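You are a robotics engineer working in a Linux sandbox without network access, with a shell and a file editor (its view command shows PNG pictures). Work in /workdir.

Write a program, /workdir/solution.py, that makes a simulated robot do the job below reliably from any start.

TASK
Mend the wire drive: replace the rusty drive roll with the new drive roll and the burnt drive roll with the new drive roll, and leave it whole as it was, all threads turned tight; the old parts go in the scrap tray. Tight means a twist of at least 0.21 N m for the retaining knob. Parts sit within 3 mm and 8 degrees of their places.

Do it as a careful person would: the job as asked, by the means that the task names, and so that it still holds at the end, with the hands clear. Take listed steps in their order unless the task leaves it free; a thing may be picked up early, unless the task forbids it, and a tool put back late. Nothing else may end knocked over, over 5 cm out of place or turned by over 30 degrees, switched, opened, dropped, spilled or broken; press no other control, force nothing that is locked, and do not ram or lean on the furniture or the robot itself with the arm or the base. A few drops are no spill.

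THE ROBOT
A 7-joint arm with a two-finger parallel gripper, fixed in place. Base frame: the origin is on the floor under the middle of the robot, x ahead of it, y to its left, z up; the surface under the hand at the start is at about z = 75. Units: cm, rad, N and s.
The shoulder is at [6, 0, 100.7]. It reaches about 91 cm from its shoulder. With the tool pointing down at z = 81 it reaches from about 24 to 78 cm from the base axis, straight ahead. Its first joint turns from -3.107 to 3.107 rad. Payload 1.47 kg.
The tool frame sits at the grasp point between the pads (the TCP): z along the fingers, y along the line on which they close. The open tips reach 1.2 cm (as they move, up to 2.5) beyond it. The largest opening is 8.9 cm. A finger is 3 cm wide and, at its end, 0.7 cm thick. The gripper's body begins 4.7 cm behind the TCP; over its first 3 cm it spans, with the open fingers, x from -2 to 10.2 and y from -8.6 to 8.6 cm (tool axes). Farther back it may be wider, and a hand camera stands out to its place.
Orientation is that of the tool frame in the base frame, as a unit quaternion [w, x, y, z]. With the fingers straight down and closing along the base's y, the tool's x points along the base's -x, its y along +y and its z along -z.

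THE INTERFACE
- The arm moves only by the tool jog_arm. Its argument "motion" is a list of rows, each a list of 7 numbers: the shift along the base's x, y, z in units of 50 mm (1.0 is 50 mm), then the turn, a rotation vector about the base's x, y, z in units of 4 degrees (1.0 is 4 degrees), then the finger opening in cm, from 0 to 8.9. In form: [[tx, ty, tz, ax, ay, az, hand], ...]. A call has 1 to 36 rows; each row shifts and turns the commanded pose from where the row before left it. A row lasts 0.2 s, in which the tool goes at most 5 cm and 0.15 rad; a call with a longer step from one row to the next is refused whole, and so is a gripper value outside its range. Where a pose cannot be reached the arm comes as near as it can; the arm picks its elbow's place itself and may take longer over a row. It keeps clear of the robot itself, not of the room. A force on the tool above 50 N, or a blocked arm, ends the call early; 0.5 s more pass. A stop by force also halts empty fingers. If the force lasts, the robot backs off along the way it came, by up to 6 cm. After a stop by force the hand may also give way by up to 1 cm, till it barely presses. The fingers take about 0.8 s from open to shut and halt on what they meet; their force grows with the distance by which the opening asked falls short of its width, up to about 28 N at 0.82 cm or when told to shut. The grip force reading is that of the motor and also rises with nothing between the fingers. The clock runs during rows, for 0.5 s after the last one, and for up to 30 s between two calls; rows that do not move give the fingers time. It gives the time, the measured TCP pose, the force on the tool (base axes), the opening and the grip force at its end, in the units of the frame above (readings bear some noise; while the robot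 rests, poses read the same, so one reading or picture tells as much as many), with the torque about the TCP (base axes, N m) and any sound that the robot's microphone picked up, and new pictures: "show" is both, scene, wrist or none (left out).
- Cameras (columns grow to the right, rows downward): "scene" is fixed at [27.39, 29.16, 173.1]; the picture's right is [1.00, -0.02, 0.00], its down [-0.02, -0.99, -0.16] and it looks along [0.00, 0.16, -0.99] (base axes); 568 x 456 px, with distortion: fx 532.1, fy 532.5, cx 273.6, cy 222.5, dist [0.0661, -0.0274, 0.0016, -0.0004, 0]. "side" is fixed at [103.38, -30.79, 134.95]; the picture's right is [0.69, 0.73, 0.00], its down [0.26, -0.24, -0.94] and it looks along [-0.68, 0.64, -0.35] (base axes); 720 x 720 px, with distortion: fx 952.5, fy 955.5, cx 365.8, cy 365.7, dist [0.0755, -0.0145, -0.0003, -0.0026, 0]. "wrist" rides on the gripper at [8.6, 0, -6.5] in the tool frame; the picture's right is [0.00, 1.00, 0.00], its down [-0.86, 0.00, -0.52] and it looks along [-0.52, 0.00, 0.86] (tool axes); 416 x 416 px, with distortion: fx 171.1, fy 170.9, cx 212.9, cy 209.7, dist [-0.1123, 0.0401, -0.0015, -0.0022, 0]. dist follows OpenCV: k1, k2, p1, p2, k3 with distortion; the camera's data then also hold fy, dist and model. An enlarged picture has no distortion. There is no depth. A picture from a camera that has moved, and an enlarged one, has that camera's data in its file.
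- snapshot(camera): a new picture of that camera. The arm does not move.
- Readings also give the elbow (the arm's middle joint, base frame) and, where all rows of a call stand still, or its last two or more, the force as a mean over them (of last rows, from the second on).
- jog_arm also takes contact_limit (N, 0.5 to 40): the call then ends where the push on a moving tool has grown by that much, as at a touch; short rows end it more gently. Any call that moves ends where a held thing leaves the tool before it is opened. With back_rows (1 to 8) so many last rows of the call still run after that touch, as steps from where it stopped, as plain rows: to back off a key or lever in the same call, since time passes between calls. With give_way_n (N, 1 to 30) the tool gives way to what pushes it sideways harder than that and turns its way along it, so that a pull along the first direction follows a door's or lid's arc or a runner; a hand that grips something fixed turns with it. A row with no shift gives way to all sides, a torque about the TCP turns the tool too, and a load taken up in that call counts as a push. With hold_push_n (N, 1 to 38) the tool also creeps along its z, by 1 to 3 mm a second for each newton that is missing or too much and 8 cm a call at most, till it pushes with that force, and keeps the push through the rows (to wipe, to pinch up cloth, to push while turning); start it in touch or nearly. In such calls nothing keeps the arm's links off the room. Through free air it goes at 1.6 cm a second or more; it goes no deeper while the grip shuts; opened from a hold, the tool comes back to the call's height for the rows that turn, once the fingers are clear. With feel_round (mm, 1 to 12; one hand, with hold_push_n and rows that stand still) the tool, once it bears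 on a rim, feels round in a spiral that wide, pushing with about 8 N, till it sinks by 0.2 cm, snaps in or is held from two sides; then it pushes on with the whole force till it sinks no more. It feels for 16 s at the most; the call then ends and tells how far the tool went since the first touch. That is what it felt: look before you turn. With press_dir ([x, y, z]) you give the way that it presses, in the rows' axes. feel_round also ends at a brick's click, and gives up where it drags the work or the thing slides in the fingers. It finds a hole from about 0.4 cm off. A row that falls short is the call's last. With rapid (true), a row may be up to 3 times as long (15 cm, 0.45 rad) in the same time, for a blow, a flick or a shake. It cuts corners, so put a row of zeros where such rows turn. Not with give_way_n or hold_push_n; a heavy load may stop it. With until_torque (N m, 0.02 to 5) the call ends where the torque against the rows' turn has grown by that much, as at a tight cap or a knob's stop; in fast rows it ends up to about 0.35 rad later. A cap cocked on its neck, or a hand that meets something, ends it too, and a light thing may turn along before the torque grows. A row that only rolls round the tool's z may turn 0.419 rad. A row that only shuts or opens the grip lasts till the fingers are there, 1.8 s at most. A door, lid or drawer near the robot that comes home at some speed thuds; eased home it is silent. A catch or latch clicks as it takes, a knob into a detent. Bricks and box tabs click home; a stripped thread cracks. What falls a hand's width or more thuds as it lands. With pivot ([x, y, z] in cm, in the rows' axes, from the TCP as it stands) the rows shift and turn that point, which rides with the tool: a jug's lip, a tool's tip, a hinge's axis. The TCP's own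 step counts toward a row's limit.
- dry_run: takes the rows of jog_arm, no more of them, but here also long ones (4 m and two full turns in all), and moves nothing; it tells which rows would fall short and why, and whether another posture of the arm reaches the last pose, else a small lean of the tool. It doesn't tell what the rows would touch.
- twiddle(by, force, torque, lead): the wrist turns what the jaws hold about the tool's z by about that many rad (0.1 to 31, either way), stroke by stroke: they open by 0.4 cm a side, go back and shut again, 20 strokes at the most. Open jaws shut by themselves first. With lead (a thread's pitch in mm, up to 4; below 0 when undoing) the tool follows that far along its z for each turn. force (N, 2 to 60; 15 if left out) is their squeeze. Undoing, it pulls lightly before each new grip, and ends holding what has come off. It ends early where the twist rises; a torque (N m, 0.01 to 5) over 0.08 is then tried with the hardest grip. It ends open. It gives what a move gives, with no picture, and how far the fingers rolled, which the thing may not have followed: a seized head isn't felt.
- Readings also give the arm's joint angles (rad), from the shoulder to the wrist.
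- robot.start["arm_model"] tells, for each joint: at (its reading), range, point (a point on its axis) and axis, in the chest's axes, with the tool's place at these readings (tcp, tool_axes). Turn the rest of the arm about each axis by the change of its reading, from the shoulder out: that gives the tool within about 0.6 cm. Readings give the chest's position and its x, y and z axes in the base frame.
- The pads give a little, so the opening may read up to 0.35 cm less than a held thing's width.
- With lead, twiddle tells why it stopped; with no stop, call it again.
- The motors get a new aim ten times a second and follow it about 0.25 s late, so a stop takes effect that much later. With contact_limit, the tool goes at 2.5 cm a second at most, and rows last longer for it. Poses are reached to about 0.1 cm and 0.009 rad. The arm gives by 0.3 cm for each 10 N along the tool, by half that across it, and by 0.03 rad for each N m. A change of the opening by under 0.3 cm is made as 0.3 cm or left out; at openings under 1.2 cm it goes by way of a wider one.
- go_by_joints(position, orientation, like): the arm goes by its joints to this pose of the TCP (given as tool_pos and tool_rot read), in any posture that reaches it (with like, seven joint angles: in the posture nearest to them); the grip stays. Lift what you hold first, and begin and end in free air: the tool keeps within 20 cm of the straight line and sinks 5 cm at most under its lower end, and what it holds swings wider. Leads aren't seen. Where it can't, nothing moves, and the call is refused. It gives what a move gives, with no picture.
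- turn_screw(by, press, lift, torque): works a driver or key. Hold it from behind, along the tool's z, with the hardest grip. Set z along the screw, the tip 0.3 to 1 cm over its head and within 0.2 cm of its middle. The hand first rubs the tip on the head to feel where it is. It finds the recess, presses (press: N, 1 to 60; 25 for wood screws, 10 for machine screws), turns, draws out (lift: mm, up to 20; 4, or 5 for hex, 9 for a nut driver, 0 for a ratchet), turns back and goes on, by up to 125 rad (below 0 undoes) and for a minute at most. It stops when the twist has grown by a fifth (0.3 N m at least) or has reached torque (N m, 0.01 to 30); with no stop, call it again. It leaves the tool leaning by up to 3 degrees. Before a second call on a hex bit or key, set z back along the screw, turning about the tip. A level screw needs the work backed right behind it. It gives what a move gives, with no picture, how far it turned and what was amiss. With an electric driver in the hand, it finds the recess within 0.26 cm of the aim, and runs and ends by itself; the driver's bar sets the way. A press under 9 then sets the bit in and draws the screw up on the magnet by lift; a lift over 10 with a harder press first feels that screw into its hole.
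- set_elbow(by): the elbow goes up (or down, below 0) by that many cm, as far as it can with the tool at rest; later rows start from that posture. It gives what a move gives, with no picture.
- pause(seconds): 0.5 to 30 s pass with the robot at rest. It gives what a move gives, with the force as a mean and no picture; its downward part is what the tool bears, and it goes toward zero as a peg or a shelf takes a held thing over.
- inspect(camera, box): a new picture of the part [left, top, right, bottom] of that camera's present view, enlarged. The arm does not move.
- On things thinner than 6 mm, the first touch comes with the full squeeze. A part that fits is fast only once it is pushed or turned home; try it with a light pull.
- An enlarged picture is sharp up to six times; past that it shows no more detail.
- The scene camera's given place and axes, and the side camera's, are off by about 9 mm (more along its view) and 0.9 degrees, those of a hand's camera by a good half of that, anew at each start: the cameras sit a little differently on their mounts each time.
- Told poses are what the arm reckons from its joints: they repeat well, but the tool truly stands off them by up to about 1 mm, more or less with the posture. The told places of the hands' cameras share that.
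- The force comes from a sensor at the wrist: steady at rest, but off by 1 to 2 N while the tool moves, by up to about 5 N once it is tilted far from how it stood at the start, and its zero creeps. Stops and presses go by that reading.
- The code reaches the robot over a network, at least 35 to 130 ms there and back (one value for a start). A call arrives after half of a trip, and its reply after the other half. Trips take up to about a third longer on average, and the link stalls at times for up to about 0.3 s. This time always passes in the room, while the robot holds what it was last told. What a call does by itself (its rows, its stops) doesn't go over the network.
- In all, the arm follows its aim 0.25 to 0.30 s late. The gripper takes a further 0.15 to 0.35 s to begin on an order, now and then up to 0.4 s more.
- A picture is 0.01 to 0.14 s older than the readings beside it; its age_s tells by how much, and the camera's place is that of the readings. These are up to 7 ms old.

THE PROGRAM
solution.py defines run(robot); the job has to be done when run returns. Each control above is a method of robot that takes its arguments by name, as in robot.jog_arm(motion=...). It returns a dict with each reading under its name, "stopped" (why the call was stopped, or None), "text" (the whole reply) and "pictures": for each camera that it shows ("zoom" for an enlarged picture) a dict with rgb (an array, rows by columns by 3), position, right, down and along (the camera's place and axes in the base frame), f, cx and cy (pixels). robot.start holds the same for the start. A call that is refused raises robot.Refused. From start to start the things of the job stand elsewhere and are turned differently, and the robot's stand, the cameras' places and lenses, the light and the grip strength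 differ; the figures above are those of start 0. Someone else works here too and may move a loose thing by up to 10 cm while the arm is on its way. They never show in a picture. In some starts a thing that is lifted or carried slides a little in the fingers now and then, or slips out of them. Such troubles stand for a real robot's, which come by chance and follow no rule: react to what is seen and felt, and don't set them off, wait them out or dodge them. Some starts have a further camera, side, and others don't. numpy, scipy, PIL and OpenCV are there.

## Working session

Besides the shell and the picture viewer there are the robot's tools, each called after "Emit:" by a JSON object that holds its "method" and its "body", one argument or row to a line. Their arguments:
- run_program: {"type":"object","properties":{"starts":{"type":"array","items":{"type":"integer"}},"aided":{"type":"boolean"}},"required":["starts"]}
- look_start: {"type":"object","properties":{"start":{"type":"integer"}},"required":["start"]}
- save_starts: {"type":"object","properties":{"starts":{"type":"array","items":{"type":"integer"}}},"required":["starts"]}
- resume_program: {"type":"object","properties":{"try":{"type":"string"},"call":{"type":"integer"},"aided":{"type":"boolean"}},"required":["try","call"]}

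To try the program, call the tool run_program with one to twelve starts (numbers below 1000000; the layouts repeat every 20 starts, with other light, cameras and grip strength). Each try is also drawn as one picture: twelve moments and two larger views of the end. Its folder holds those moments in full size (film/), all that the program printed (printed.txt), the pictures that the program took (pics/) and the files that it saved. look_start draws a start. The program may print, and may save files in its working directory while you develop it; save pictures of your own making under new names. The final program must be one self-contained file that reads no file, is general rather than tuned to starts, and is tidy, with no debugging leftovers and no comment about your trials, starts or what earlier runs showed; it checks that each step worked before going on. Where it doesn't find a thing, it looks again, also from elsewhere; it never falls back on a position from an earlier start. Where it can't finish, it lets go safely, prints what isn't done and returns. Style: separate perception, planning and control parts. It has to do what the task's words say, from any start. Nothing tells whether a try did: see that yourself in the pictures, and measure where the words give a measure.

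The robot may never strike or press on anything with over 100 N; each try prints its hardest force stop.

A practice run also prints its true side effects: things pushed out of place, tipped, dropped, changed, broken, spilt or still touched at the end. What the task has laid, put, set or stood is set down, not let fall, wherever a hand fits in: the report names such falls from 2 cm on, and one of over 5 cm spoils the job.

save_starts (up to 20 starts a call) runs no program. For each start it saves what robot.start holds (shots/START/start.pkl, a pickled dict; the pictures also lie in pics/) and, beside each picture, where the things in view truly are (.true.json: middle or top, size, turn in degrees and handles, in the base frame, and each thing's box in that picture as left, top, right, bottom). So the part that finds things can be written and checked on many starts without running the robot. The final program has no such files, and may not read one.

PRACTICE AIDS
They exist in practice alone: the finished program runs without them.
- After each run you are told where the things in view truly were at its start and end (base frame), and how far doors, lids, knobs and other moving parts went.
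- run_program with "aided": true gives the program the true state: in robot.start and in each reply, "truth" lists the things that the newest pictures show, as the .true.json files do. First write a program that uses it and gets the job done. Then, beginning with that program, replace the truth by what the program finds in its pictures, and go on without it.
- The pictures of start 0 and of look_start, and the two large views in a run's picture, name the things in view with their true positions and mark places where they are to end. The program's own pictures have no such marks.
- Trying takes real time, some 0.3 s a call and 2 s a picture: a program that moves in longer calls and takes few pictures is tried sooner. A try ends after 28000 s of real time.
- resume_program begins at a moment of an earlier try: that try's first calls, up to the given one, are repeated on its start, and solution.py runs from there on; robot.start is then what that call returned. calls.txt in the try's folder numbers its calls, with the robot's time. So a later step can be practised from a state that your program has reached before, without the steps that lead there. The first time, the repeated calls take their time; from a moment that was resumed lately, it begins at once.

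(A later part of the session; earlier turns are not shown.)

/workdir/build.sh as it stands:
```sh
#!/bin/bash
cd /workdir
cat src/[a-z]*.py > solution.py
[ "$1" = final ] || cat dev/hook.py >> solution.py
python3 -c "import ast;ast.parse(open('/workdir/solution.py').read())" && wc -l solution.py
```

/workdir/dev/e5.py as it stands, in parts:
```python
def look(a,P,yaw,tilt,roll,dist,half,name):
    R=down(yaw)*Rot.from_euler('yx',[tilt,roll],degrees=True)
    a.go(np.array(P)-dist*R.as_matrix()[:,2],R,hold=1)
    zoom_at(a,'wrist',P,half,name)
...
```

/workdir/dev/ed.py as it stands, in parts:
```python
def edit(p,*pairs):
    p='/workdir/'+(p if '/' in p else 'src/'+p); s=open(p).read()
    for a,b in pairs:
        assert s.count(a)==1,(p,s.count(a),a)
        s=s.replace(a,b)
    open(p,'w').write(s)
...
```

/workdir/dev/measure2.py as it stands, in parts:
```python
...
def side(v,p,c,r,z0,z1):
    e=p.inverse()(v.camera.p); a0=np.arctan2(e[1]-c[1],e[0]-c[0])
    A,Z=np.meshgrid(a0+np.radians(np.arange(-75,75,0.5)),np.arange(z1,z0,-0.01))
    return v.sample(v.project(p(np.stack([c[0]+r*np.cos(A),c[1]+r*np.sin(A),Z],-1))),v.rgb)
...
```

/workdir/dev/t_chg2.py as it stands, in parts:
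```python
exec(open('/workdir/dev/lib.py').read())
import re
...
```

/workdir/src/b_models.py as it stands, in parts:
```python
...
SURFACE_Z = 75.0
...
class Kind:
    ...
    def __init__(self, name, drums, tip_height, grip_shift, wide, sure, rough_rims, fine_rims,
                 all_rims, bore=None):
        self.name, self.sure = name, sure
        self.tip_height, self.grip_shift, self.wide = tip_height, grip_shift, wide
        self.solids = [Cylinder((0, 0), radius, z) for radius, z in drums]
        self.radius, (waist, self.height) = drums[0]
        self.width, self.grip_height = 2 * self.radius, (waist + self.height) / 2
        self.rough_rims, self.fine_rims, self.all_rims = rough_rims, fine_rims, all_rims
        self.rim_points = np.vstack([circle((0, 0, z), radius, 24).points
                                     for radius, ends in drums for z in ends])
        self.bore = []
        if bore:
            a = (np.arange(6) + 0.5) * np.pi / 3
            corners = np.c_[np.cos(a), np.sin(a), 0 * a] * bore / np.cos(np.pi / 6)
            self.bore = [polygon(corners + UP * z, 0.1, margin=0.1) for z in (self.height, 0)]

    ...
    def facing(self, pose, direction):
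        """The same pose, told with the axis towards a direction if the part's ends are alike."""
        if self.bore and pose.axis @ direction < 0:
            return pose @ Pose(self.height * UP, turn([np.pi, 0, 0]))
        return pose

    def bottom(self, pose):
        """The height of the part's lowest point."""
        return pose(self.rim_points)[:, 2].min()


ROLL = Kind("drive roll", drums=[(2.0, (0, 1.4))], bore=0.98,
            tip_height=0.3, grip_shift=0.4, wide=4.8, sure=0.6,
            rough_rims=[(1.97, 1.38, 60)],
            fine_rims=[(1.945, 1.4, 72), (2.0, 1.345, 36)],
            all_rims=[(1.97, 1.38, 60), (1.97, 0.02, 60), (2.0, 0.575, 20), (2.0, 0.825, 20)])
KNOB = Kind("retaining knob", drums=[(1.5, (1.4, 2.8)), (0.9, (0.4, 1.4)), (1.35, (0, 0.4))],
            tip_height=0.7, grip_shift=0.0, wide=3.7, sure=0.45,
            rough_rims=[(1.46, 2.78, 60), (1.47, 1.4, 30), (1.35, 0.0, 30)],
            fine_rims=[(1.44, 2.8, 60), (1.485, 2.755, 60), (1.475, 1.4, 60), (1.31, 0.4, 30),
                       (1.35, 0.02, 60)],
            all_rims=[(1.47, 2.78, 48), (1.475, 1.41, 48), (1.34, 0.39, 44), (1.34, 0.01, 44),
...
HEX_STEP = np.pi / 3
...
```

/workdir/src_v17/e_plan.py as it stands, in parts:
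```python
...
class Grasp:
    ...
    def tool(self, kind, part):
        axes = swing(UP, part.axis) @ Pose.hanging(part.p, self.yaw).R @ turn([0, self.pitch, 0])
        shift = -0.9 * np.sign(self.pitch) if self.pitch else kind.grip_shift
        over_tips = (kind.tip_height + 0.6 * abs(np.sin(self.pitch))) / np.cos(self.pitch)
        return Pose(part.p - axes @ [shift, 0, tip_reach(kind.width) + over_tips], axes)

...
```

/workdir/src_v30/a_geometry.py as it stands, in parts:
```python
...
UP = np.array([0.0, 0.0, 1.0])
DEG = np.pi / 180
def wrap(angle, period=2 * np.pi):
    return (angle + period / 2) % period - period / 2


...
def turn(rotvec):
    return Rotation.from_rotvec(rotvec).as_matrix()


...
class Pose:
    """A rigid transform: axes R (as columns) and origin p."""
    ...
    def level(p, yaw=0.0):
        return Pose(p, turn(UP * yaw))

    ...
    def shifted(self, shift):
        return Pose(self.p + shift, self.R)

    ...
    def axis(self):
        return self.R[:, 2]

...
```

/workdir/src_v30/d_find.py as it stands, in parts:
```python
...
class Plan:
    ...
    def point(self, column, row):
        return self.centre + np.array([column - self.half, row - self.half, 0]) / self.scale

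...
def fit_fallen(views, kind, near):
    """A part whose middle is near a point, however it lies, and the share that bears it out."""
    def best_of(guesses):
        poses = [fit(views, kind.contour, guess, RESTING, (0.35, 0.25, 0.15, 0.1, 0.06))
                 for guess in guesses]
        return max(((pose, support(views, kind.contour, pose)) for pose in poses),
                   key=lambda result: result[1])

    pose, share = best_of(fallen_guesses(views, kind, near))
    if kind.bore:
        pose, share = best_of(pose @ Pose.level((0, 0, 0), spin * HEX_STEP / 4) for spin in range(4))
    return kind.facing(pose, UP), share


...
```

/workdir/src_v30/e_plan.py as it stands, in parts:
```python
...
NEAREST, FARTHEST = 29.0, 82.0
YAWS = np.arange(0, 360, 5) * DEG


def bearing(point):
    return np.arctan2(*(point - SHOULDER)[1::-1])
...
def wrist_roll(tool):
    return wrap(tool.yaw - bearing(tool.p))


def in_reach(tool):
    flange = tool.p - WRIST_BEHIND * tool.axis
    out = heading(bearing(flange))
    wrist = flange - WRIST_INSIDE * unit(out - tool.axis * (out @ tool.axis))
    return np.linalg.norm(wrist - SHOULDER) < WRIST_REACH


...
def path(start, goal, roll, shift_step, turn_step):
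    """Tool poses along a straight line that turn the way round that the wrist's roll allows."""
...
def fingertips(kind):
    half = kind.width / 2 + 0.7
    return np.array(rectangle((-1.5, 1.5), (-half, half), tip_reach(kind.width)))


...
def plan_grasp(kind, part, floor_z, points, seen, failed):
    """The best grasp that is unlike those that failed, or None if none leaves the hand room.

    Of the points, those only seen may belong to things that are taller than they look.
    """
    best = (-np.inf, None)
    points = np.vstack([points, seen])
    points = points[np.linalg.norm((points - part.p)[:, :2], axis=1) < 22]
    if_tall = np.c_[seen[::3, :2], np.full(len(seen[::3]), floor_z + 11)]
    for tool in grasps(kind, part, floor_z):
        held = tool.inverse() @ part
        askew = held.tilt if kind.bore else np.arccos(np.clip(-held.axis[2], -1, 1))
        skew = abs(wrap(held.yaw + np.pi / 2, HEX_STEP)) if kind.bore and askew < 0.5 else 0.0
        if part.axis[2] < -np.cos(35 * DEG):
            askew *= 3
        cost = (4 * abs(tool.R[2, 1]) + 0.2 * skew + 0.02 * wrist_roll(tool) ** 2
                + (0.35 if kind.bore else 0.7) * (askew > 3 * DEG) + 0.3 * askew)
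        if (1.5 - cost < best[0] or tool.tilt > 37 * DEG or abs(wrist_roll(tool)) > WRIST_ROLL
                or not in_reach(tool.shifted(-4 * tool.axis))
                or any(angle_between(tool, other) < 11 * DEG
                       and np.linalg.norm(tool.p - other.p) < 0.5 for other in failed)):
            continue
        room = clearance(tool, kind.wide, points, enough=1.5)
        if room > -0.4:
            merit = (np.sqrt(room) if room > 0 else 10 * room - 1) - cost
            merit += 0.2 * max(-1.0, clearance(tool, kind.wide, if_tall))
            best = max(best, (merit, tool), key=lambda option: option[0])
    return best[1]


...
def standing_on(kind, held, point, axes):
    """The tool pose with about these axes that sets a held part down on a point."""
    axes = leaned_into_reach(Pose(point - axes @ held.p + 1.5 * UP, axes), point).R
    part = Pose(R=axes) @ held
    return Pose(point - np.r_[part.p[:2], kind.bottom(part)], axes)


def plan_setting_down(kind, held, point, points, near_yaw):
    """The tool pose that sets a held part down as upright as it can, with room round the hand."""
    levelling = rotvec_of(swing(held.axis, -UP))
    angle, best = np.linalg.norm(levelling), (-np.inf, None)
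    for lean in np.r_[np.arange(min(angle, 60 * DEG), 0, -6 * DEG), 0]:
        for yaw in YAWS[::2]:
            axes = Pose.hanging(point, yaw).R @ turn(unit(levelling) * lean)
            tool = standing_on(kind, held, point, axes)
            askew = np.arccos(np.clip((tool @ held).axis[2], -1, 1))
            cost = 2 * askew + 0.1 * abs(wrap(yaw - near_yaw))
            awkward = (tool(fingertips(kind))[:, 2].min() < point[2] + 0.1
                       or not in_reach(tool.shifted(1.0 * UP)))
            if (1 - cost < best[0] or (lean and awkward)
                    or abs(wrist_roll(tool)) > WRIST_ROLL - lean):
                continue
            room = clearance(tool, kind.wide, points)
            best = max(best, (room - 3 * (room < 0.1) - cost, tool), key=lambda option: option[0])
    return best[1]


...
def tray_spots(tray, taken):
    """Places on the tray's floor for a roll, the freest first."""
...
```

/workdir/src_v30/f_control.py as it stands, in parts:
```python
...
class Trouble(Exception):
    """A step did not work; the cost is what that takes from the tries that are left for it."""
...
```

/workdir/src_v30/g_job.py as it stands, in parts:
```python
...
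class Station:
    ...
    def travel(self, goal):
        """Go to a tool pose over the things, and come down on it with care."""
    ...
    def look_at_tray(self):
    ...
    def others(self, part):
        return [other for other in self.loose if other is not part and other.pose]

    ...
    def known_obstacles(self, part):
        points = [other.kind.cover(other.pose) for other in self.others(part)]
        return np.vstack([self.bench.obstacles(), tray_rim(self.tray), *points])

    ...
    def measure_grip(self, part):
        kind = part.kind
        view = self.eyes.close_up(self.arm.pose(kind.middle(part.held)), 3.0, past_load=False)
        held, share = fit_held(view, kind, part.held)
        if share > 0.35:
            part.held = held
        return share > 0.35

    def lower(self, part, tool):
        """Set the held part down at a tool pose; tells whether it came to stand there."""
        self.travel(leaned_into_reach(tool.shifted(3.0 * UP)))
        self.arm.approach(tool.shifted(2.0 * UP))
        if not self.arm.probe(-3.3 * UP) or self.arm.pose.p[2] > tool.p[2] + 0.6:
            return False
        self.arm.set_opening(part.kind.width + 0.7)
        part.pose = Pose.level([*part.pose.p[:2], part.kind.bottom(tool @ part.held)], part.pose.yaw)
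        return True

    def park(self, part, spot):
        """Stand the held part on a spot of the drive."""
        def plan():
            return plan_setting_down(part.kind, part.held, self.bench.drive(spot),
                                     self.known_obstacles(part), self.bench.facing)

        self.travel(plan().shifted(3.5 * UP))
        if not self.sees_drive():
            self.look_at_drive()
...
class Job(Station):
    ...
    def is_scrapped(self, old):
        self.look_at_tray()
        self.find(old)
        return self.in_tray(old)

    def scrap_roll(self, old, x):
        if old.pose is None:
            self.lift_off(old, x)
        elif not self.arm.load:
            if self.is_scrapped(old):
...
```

```bash
cd /workdir && tail -1 solution.py; ls runs | tail -12; cat dev/ed.py; grep -v "   arm\|      text" runs/030_start2/log.txt | tail -40 | cut -c1-170
```

```text
SEED, WHICH, STOP_AFTER = 2, [1,4], ("take_off_knob","mount_knob")
029_start15
029_start17
029_start6
029_start8
030_start13
030_start19
030_start2
030_start26
030_start3
030_start33
030_start4
030_start5
def edit(p,*pairs):
    p='/workdir/'+(p if '/' in p else 'src/'+p); s=open(p).read()
    for a,b in pairs:
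        assert s.count(a)==1,(p,s.count(a),a)
        s=s.replace(a,b)
    open(p,'w').write(s)
def between(p,a,b,new):
    p='/workdir/'+(p if '/' in p else 'src/'+p); s=open(p).read()
    i=s.index(a); j=s.index(b,i) if b else len(s)
    open(p,'w').write(s[:i]+new+s[j:])
 954.5 > line_up retaining knob -4.2 2.15 1.0500000000000003
 954.5 > park retaining knob 
 954.5    plan_setting_down v164 [13.74 53.89 83.12 y50.0 t6.9] part [13.53 53.88 79.92 y10.9 t0.0] room 1.11 0.1s
 963.1    fit_drive v165 [21.49 57.34 80.72 y0.2 t0.1] 0.99 0.1s
 963.1    fit_held v166 [0.22 0.09 2.94 y39.2 t7.8] 0.53 0.9s
 963.1    plan_setting_down v166 [13.33 54.00 82.87 y-140.0 t7.8] part [13.50 53.91 79.93 y-179.2 t0.0] room 1.13 0.1s
 963.1 > lower retaining knob 
the retaining knob needs a new grip; trying again
 989.0 > mount_knob retaining knob -4.2
 994.0    fit_drive v167 [21.51 57.33 80.74 y0.2 t0.1] 0.99 0.1s
 994.0    fit_part v168 [17.31 57.31 82.20 y0.2 t0.2] 0.17 0.0s
 994.0    fit_part v168 [17.32 57.32 82.47 y0.2 t0.2] 0.27 0.0s
 994.0    fit_part v168 [17.32 57.31 82.70 y0.2 t0.2] 0.17 0.0s
 994.0    fit_part v168 [17.32 57.32 82.96 y0.2 t0.4] 0.17 0.0s
 994.0    fit_part v168 [17.31 57.32 83.50 y0.2 t0.3] 0.23 0.0s
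 994.0    fit_part v168 [17.32 57.32 83.55 y0.2 t0.1] 0.22 0.0s
 994.0 > find retaining knob
1005.9    spot_rounds v174 0.47@(17.4,52.9,77.7) 0.45@(13.1,57.1,77.7) 0.42@(13.6,53.5,77.7) 0.1s
1005.9    spot_rounds v174 0.63@(10.9,47.9,82.7) 0.61@(13.2,57.6,82.7) 0.59@(13.8,54.1,82.7) 0.1s
1005.9    fit_standing v175 [13.75 53.94 74.79 y1.2 t2.8] 0.35 0.1s
1005.9    fit_standing v176 [13.70 54.23 79.98 y0.3 t4.5] 0.18 0.1s
1005.9    fit_standing v177 [13.65 56.29 75.48 y0.7 t0.5] 0.10 0.0s
1005.9    fit_standing v178 [17.41 53.00 75.14 y2.8 t3.1] 0.20 0.1s
1005.9    fit_standing v179 [13.06 57.50 79.89 y0.0 t4.3] 0.30 0.0s
1005.9    fit_standing v180 [11.11 47.90 80.16 y-0.0 t1.0] 0.33 0.1s
1010.7    spot_changes v181 (v12) (16.0,55.7) (12.5,52.7) (17.9,57.8) (10.7,50.7) (15.7,52.0) (21.4,54.3) (12.5,55.5) 0.1s
1020.5    fallen? retaining knob v182 [13.8, 54.11, 80.84]
1020.5    fit_fallen v186 [13.76 54.12 82.86 y44.3 t9.8] 0.59 14.5s
1020.5    is_black v186 True[0.39 0.38 0.37] 0.0s
1020.5 > pick retaining knob
1020.5    plan_grasp v186 [13.52 53.80 83.30 y61.4 t17.9] held [0.25 -0.00 0.54 y15.7 t24.0] room 0.96 0.8s
1042.9    fit_part v187 [13.81 54.11 82.86 y41.7 t7.4] 0.54 0.0s
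1051.0 > line_up retaining knob -4.2 2.15 1.0500000000000003
1051.0 > park retaining knob 
1051.0    plan_setting_down v187 [13.55 53.94 83.45 y60.0 t24.0] part [13.53 53.90 82.95 y41.4 t46.8] room 1.21 0.2s
1060.4    fit_drive v188 [21.48 57.36 80.74 y0.2 t0.1] 0.98 0.1s
1060.4    fit_held v189 [0.37 0.10 0.44 y21.6 t18.4] 0.72 1.0s
1060.4    plan_setting_down v189 [13.39 53.87 83.50 y60.0 t30.0] part [13.49 53.93 82.92 y38.4 t48.4] room 0.88 0.2s
1060.4 > lower retaining knob 
Stopped: the retaining knob needs a new grip. Not done: replacing the rusty drive roll, replacing the burnt drive roll, the last look at the scrap tray.
```

```bash
cd /workdir && cat > /tmp/e.py <<'EOF'
import sys; sys.path.insert(0,'/workdir/dev')
from ed import *
edit('d_find.py',
('''    if kind.bore:
        pose, share = best_of(pose @ Pose.level((0, 0, 0), spin * HEX_STEP / 4) for spin in range(4))
    return kind.facing(pose, UP), share
''','''    spins = [Pose.level((0, 0, 0), yaw) for yaw in np.arange(4) * HEX_STEP / 4]
    pose, share = best_of(pose @ other for other in (spins if kind.bore else [Pose(), kind.flip]))
    return kind.facing(pose, UP), share
'''))
edit('b_models.py',
('''        self.rough_rims, self.fine_rims''','''        self.flip = Pose(self.height * UP, turn([np.pi, 0, 0]))
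        self.rough_rims, self.fine_rims'''),
('''        if self.bore and pose.axis @ direction < 0:
            return pose @ Pose(self.height * UP, turn([np.pi, 0, 0]))
        return pose
''','''        return pose @ self.flip if self.bore and pose.axis @ direction < 0 else pose
'''))
edit('e_plan.py',
('''    Of the points, those only seen may belong to things that are taller than they look.
''','''    Of the points, those only seen may belong to things that are taller than they look. A knob
    that stands on its head is taken so that the camera rises when it is laid on its side.
'''),
('''        if part.axis[2] < -np.cos(35 * DEG):
            askew *= 3
        cost = (4 * abs(tool.R[2, 1]) + 0.2 * skew + 0.02 * wrist_roll(tool) ** 2
                + (0.35 if kind.bore else 0.7) * (askew > 3 * DEG) + 0.3 * askew)
''','''        cost = (4 * abs(tool.R[2, 1]) + 0.2 * skew + 0.02 * wrist_roll(tool) ** 2
                + (0.35 if kind.bore else 0.7) * (askew > 3 * DEG) + 0.3 * askew)
        if part.axis[2] < -np.cos(35 * DEG):
            cost -= 2 * held.axis[0]
'''),
('''    part = Pose(R=axes) @ held
    return Pose(point - np.r_[part.p[:2], kind.bottom(part)], axes)
''','''    part = Pose(R=axes) @ held
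    lowest = min(kind.bottom(part), (fingertips(kind) @ axes[2]).min())
    return Pose(point - np.r_[part.p[:2], lowest], axes)
'''),
('''            cost = 2 * askew + 0.1 * abs(wrap(yaw - near_yaw))
            awkward = (tool(fingertips(kind))[:, 2].min() < point[2] + 0.1
                       or not in_reach(tool.shifted(1.0 * UP)))
''','''            cost = 2 * askew + 0.1 * abs(wrap(yaw - near_yaw))
            least_gap = 0.1 if askew < TIPPING else -0.01
            awkward = (tool(fingertips(kind))[:, 2].min() < point[2] + least_gap
                       or kind.bottom(tool @ held) > point[2] + 0.7
                       or tool(CAMERA_EDGE)[2] < SURFACE_Z + 1
                       or not in_reach(tool.shifted(1.0 * UP)))
'''),
('''YAWS = np.arange(0, 360, 5) * DEG
''','''YAWS = np.arange(0, 360, 5) * DEG
TIPPING = 35 * DEG
CAMERA_EDGE = np.array([10.3, 0.0, -4.7])
'''))
edit('g_job.py',
('''        part.pose = Pose.level([*part.pose.p[:2], part.kind.bottom(tool @ part.held)], part.pose.yaw)
        return True

    def park(self, part, spot):
        """Stand the held part on a spot of the drive."""
        def plan():
            return plan_setting_down(part.kind, part.held, self.bench.drive(spot),
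                                     self.known_obstacles(part), self.bench.facing)

        self.travel(plan().shifted(3.5 * UP))
''','''        rest_z = part.kind.bottom(tool @ part.held)
        part.pose = Pose.level([*part.pose.p[:2], rest_z], part.pose.yaw)
        return True

    def setting_down(self, part, point):
        return plan_setting_down(part.kind, part.held, point, self.known_obstacles(part),
                                 self.bench.facing)

    def put_in_tray(self, part):
        self.look_at_tray()
        self.measure_grip(part)
        for spot in tray_spots(self.tray, [other.pose.p for other in self.others(part)]):
            if self.lower(part, self.setting_down(part, spot)):
                return
        raise Trouble(f"the {part.name} could not be set down in the tray")

    def park(self, part, spot):
        """Stand the held part on a spot of the drive; one that would topple goes in the tray."""
        def plan():
            return self.setting_down(part, self.bench.drive(spot))

        if part.kind is KNOB and (plan() @ part.held).axis[2] < np.cos(TIPPING):
            self.put_in_tray(part)
            part.fallen = True
            raise Trouble(f"the {part.name} has to be turned up in two steps")
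        self.travel(plan().shifted(3.5 * UP))
'''),
('''        self.look_at_tray()
        self.measure_grip(old)
        for spot in tray_spots(self.tray, [other.pose.p for other in self.others(old)]):
            if self.lower(old, plan_setting_down(ROLL, old.held, spot, self.known_obstacles(old),
                                                 self.bench.facing)):
                break
        if self.arm.load or not self.is_scrapped(old):
''','''        self.put_in_tray(old)
        if not self.is_scrapped(old):
'''))
EOF
python3 /tmp/e.py && ./drop.sh 2 "[1,4]" '("take_off_knob","mount_knob")'
```

```text
2098 solution.py
```

Emit:
{"method": "run_program", "body": {
  "starts": [2,5]
}}

```text
start 2: the program ran to its end; ended at 1452 s after 610 calls; force stops 0; side effects: none; picture: runs/031_start2/film.png
truly, at the start (base frame, cm): new drive roll middle [2.0, 50.5, 75.7], turned -132.0 degrees; new drive roll middle [6.7, 64.8, 75.7], turned -130.0 degrees; retaining knob middle [17.3, 57.3, 83.6], turned 0.0 degrees; retaining knob middle [25.7, 57.3, 83.6], turned 0.0 degrees; rusty drive roll middle [17.3, 57.3, 81.5], turned 0.0 degrees; burnt drive roll middle [25.7, 57.3, 81.5], turned 0.0 degrees; scrap tray top [39.1, 61.0, 75.4], turned 0.0 degrees; bracket top middle [54.2, 49.5, 76.3], turned 90.0 degrees; bracket foot middle [63.2, 53.5, 76.3], turned 90.0 degrees; scrap tray middle [39.1, 61.0, 76.2], turned 0.0 degrees; bracket web middle [54.2, 64.0, 78.1], turned 90.0 degrees
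truly, at the end (base frame, cm): new drive roll middle [17.3, 57.3, 81.5], turned 0.0 degrees; new drive roll middle [6.7, 64.8, 75.7], turned -130.0 degrees; retaining knob middle [17.0, 73.9, 76.3], turned 88.0 degrees; retaining knob middle [25.7, 57.3, 83.6], turned 0.0 degrees; rusty drive roll middle [38.9, 63.8, 76.1], turned 70.0 degrees; burnt drive roll middle [25.7, 57.3, 81.5], turned 0.0 degrees; scrap tray top [39.1, 61.0, 75.4], turned 0.0 degrees; wire drive middle [21.5, 61.5, 79.8], turned 0.0 degrees; scrap tray middle [39.1, 61.0, 76.2], turned 0.0 degrees; red float middle [-1.7, 58.5, 75.9], turned 0.0 degrees; red valve knob middle [-4.8, 53.0, 75.9], turned 0.0 degrees; tube cover middle [-2.5, 69.0, 80.1], turned 0.0 degrees; hose tail middle [-5.7, 63.0, 77.5], turned 0.0 degrees; wire drive leaflet middle [23.5, 84.2, 87.3], turned 0.0 degrees; bracket top middle [54.2, 49.5, 76.3], turned 90.0 degrees; bracket web middle [54.2, 64.0, 78.1], turned 90.0 degrees
the new drive roll needs a new grip; trying again
dropping retaining knob [-1.09 3.76 3.38 y36.6 t0.2]
the retaining knob slipped out of the fingers; trying again
the retaining knob was not found; trying again
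the retaining knob was not found; trying again
Stopped: the retaining knob was not found. Not done: replacing the rusty drive roll, replacing the burnt drive roll, the last look at the scrap tray.
 clock 1452.2

start 5: the program ran to its end; ended at 510 s after 155 calls; force stops 0; side effects: none; picture: runs/031_start5/film.png
truly, at the start (base frame, cm): new drive roll middle [16.0, 49.9, 75.7], turned 120.0 degrees; new drive roll middle [11.2, 62.8, 75.7], turned -21.0 degrees; retaining knob middle [27.3, 57.3, 83.6], turned 0.0 degrees; retaining knob middle [35.7, 57.3, 83.6], turned 0.0 degrees; rusty drive roll middle [27.3, 57.3, 81.5], turned 0.0 degrees; burnt drive roll middle [35.7, 57.3, 81.5], turned 0.0 degrees; scrap tray top [49.1, 61.0, 75.4], turned 0.0 degrees; flow meter block middle [-10.0, 58.0, 78.3], turned 0.0 degrees; red valve knob middle [5.2, 53.0, 75.9], turned 0.0 degrees; hose tail middle [4.3, 63.0, 77.5], turned 0.0 degrees; red float middle [8.3, 58.5, 75.9], turned 0.0 degrees; pressure gauge middle [-10.0, 69.5, 77.5], turned 0.0 degrees; flow tube middle [1.0, 69.8, 79.2], turned 0.0 degrees; tube cover middle [7.5, 69.0, 80.1], turned 0.0 degrees; sintered filter middle [-16.2, 67.0, 75.9], turned 0.0 degrees; flow tube middle [-21.0, 69.8, 79.2], turned 0.0 degrees
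truly, at the end (base frame, cm): new drive roll middle [16.0, 49.9, 75.7], turned 120.0 degrees; new drive roll middle [11.2, 62.8, 75.7], turned -21.0 degrees; retaining knob middle [39.6, 53.8, 81.4], turned 9.0 degrees; retaining knob middle [35.7, 57.3, 83.6], turned 0.0 degrees; rusty drive roll middle [27.3, 57.3, 81.5], turned 0.0 degrees; burnt drive roll middle [35.7, 57.3, 81.5], turned 0.0 degrees; scrap tray top [49.1, 61.0, 75.4], turned 0.0 degrees; wire drive middle [31.5, 61.5, 79.8], turned 0.0 degrees; scrap tray middle [49.1, 61.0, 76.2], turned 0.0 degrees; red float middle [8.3, 58.5, 75.9], turned 0.0 degrees; red valve knob middle [5.2, 53.0, 75.9], turned 0.0 degrees; tube cover middle [7.5, 69.0, 80.1], turned 0.0 degrees; hose tail middle [4.3, 63.0, 77.5], turned 0.0 degrees; wire drive leaflet middle [33.5, 84.2, 87.3], turned 0.0 degrees; bracket top middle [64.2, 49.5, 76.3], turned 90.0 degrees; bracket web middle [64.2, 64.0, 78.1], turned 90.0 degrees
dropping retaining knob [-3.96 0.34 3.65 y152.6 t0.7]
the retaining knob slipped out of the fingers; trying again
the retaining knob has to be turned up in two steps; trying again
RECOVERED
 clock 509.8
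```

```bash
cd /workdir && grep -v "   arm\|      text" runs/031_start2/log.txt | awk '/DROP/{f=1} f' | head -70 | cut -c1-200
```

```text
 486.9 DROP retaining knob [20.43 61.08 84.08 y36.8 t0.2]
dropping retaining knob [-1.09 3.76 3.38 y36.6 t0.2]
the retaining knob slipped out of the fingers; trying again
 490.8 > mount_knob retaining knob -4.2
 492.6    fit_drive v57 [21.51 57.31 80.70 y0.1 t0.1] 0.99 0.1s
 492.6    fit_part v58 [17.31 57.31 82.22 y0.1 t0.1] 0.17 0.0s
 492.6    fit_part v58 [17.32 57.31 82.39 y0.1 t0.2] 0.15 0.0s
 492.6    fit_part v58 [17.31 57.31 82.71 y0.1 t0.3] 0.18 0.0s
 492.6    fit_part v58 [17.31 57.31 82.86 y0.1 t0.4] 0.07 0.0s
 492.6    fit_part v58 [17.31 57.31 83.35 y0.1 t0.1] 0.08 0.0s
 492.6    fit_part v58 [17.32 57.31 83.75 y0.1 t0.3] 0.08 0.0s
 492.6 > find retaining knob
 496.4    spot_changes v59 (v12) (16.2,55.8) (14.5,53.6) (17.9,58.0) 0.1s
 505.6    fallen? retaining knob v60 [18.62, 59.04, 82.6]
 505.6    fit_fallen v64 [17.32 60.93 79.41 y67.4 t0.9] 0.79 15.8s
 505.6    is_black v64 False[1.03 1.02 1.  ] 0.0s
 530.1    fallen? retaining knob v65 [17.11, 57.05, 81.6]
 530.1    fit_fallen v69 [16.41 57.75 81.29 y0.6 t2.7] 0.26 15.4s
 554.0    fallen? retaining knob v70 [15.75, 55.29, 81.6]
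 554.0    fit_fallen v74 [15.95 56.39 79.71 y1.3 t35.4] 0.30 16.0s
 571.4    spot_changes v75 (v11) (16.5,54.3) (17.7,73.3) (17.2,57.5) (28.8,60.3) (20.5,74.0) 0.1s
 581.0    fallen? retaining knob v76 [18.17, 61.06, 83.0]
 581.0    fit_fallen v80 [17.35 60.69 79.46 y-0.4 t5.5] 0.59 16.6s
 581.0    is_black v80 False[1.16 1.14 1.12] 0.0s
 606.0    fallen? retaining knob v81 [17.36, 57.52, 81.6]
 606.0    fit_fallen v85 [16.28 56.94 77.94 y-2.5 t20.0] 0.26 15.3s
 629.9    fallen? retaining knob v86 [27.1, 62.84, 82.4]
 629.9    fit_fallen v90 [25.68 60.74 79.44 y40.8 t5.4] 0.58 16.0s
 629.9    is_black v90 False[0.99 0.98 0.96] 0.0s
 654.7    fallen? retaining knob v91 [17.45, 73.43, 76.4]
 654.7    fit_fallen v95 [17.06 74.41 74.43 y2.1 t23.0] 0.39 16.0s
 679.0    fallen? retaining knob v96 [20.47, 74.14, 76.4]
 679.0    fit_fallen v100 [19.79 74.93 73.91 y2.5 t88.6] 0.35 17.0s
 698.5    spot_changes v101 (v9) (16.6,57.8) 0.1s
 708.1    fallen? retaining knob v102 [17.41, 56.68, 81.6]
 708.1    fit_fallen v106 [17.57 56.82 82.17 y45.4 t8.9] 0.26 16.5s
 726.1    spot_changes v107 (v8) (18.5,57.1) (2.5,52.4) (15.9,60.9) 0.1s
 736.0    fallen? retaining knob v108 [15.87, 58.11, 81.6]
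 736.0    fit_fallen v112 [16.17 58.09 79.61 y-2.6 t12.8] 0.33 16.4s
 760.5    fallen? retaining knob v113 [12.09, 61.44, 84.4]
 760.5    fit_fallen v117 [14.26 61.67 80.48 y-4.5 t13.1] 0.25 16.6s
 786.3    fallen? retaining knob v118 [2.42, 51.75, 76.4]
 786.3    fit_fallen v122 [1.78 51.62 74.10 y-3.7 t59.6] 0.25 16.5s
 806.2    spot_changes v123 (v10) (38.9,63.9) 0.1s
 815.6    fallen? retaining knob v124 [38.91, 63.94, 76.4]
 815.6    fit_fallen v128 [38.61 64.28 73.95 y9.5 t8.4] 0.33 17.4s
 835.1    spot_rounds v129 0.68@(13.4,61.0,77.7) 0.60@(24.1,62.2,77.7) 0.55@(16.8,59.4,77.7) 0.1s
 835.1    spot_rounds v129 0.80@(21.3,57.1,82.7) 0.58@(26.4,56.0,82.7) 0.54@(14.4,55.5,82.7) 0.1s
 835.1    fit_standing v130 [21.31 57.03 79.65 y-0.2 t2.4] 0.33 0.1s
 835.1    fit_standing v131 [17.15 59.71 74.97 y1.2 t7.8] 0.27 0.1s
 835.1    fit_standing v132 [14.95 55.57 79.90 y-0.0 t2.3] 0.13 0.1s
 835.1    fit_standing v133 [24.37 62.14 74.91 y0.6 t4.0] 0.37 0.0s
 835.1    fit_standing v134 [25.47 56.79 79.30 y-5.9 t3.1] 0.20 0.1s
 835.1    fit_standing v135 [13.07 61.54 74.86 y-0.4 t12.9] 0.30 0.1s
the retaining knob was not found; trying again
 835.1 > mount_knob retaining knob -4.2
 837.5    fit_drive v136 [21.54 57.31 80.72 y0.1 t0.1] 0.99 0.1s
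 837.5    fit_part v137 [17.34 57.30 82.17 y0.1 t0.2] 0.07 0.0s
 837.5    fit_part v137 [17.34 57.31 82.43 y0.1 t0.2] 0.15 0.0s
 837.5    fit_part v137 [17.34 57.31 82.81 y0.1 t0.5] 0.15 0.0s
 837.5    fit_part v137 [17.34 57.31 82.91 y0.1 t0.3] 0.08 0.0s
 837.5    fit_part v137 [17.34 57.31 83.38 y0.1 t0.1] 0.07 0.0s
 837.5    fit_part v137 [17.34 57.30 83.56 y0.1 t0.1] 0.00 0.0s
 837.5 > find retaining knob
 839.3    spot_changes v138 (v12) (16.2,55.8) (18.0,57.8) (14.5,53.6) 0.1s
 848.5    fallen? retaining knob v139 [18.62, 58.71, 81.62]
 848.5    fit_fallen v143 [17.01 57.96 82.19 y0.1 t9.7] 0.29 15.3s
 872.3    fallen? retaining knob v144 [17.12, 57.08, 81.62]
 872.3    fit_fallen v148 [15.75 57.74 79.94 y-0.7 t34.1] 0.28 14.9s
 895.6    fallen? retaining knob v149 [15.77, 55.32, 81.62]
```

View /workdir/runs/031_start2/film.png

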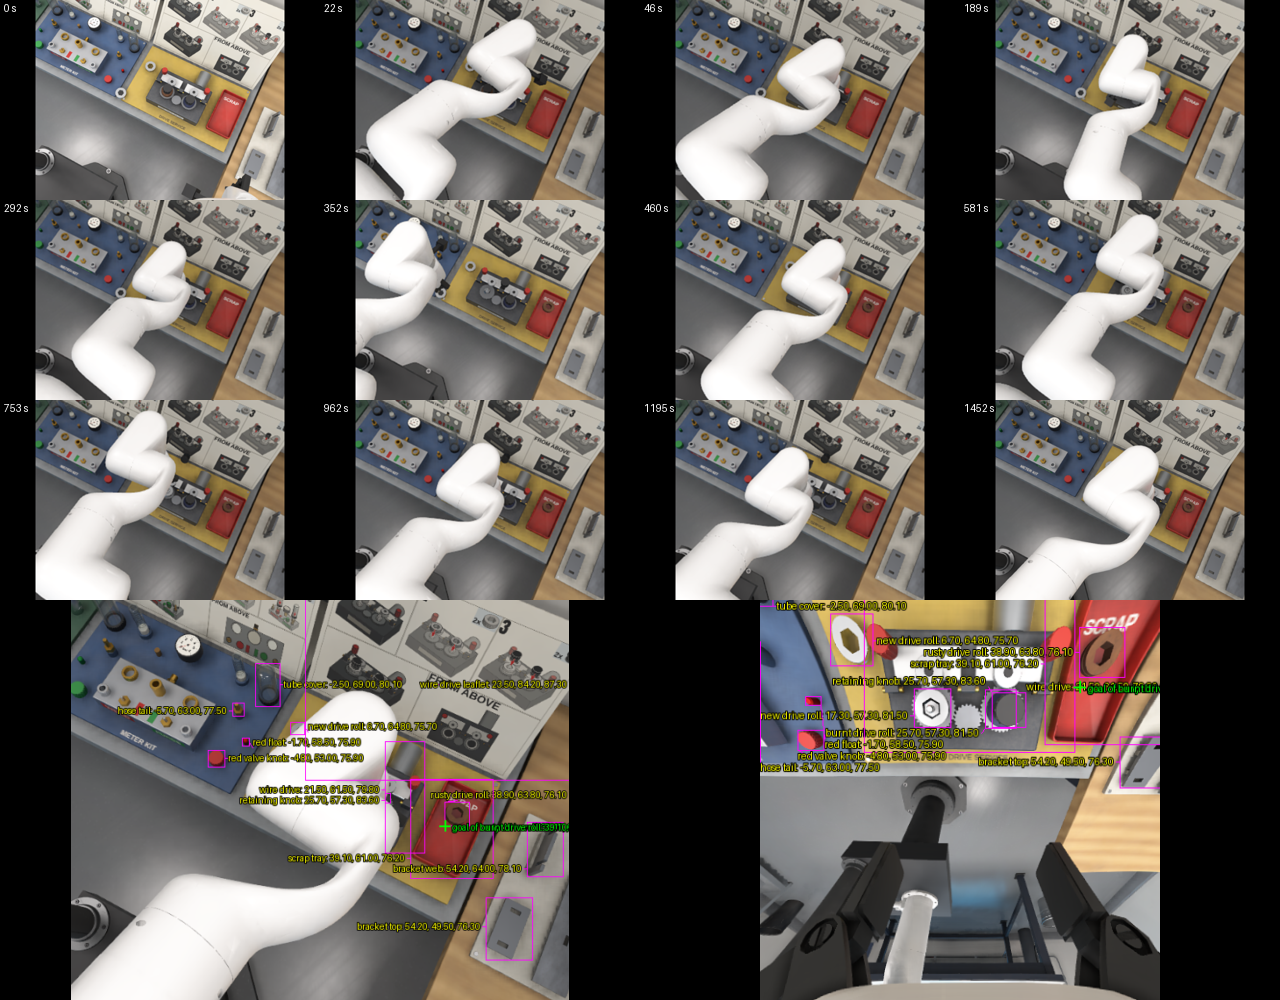

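```bash
cd /workdir && cp -r src src_v31 && ./build.sh
```

```text
2098 solution.py
```

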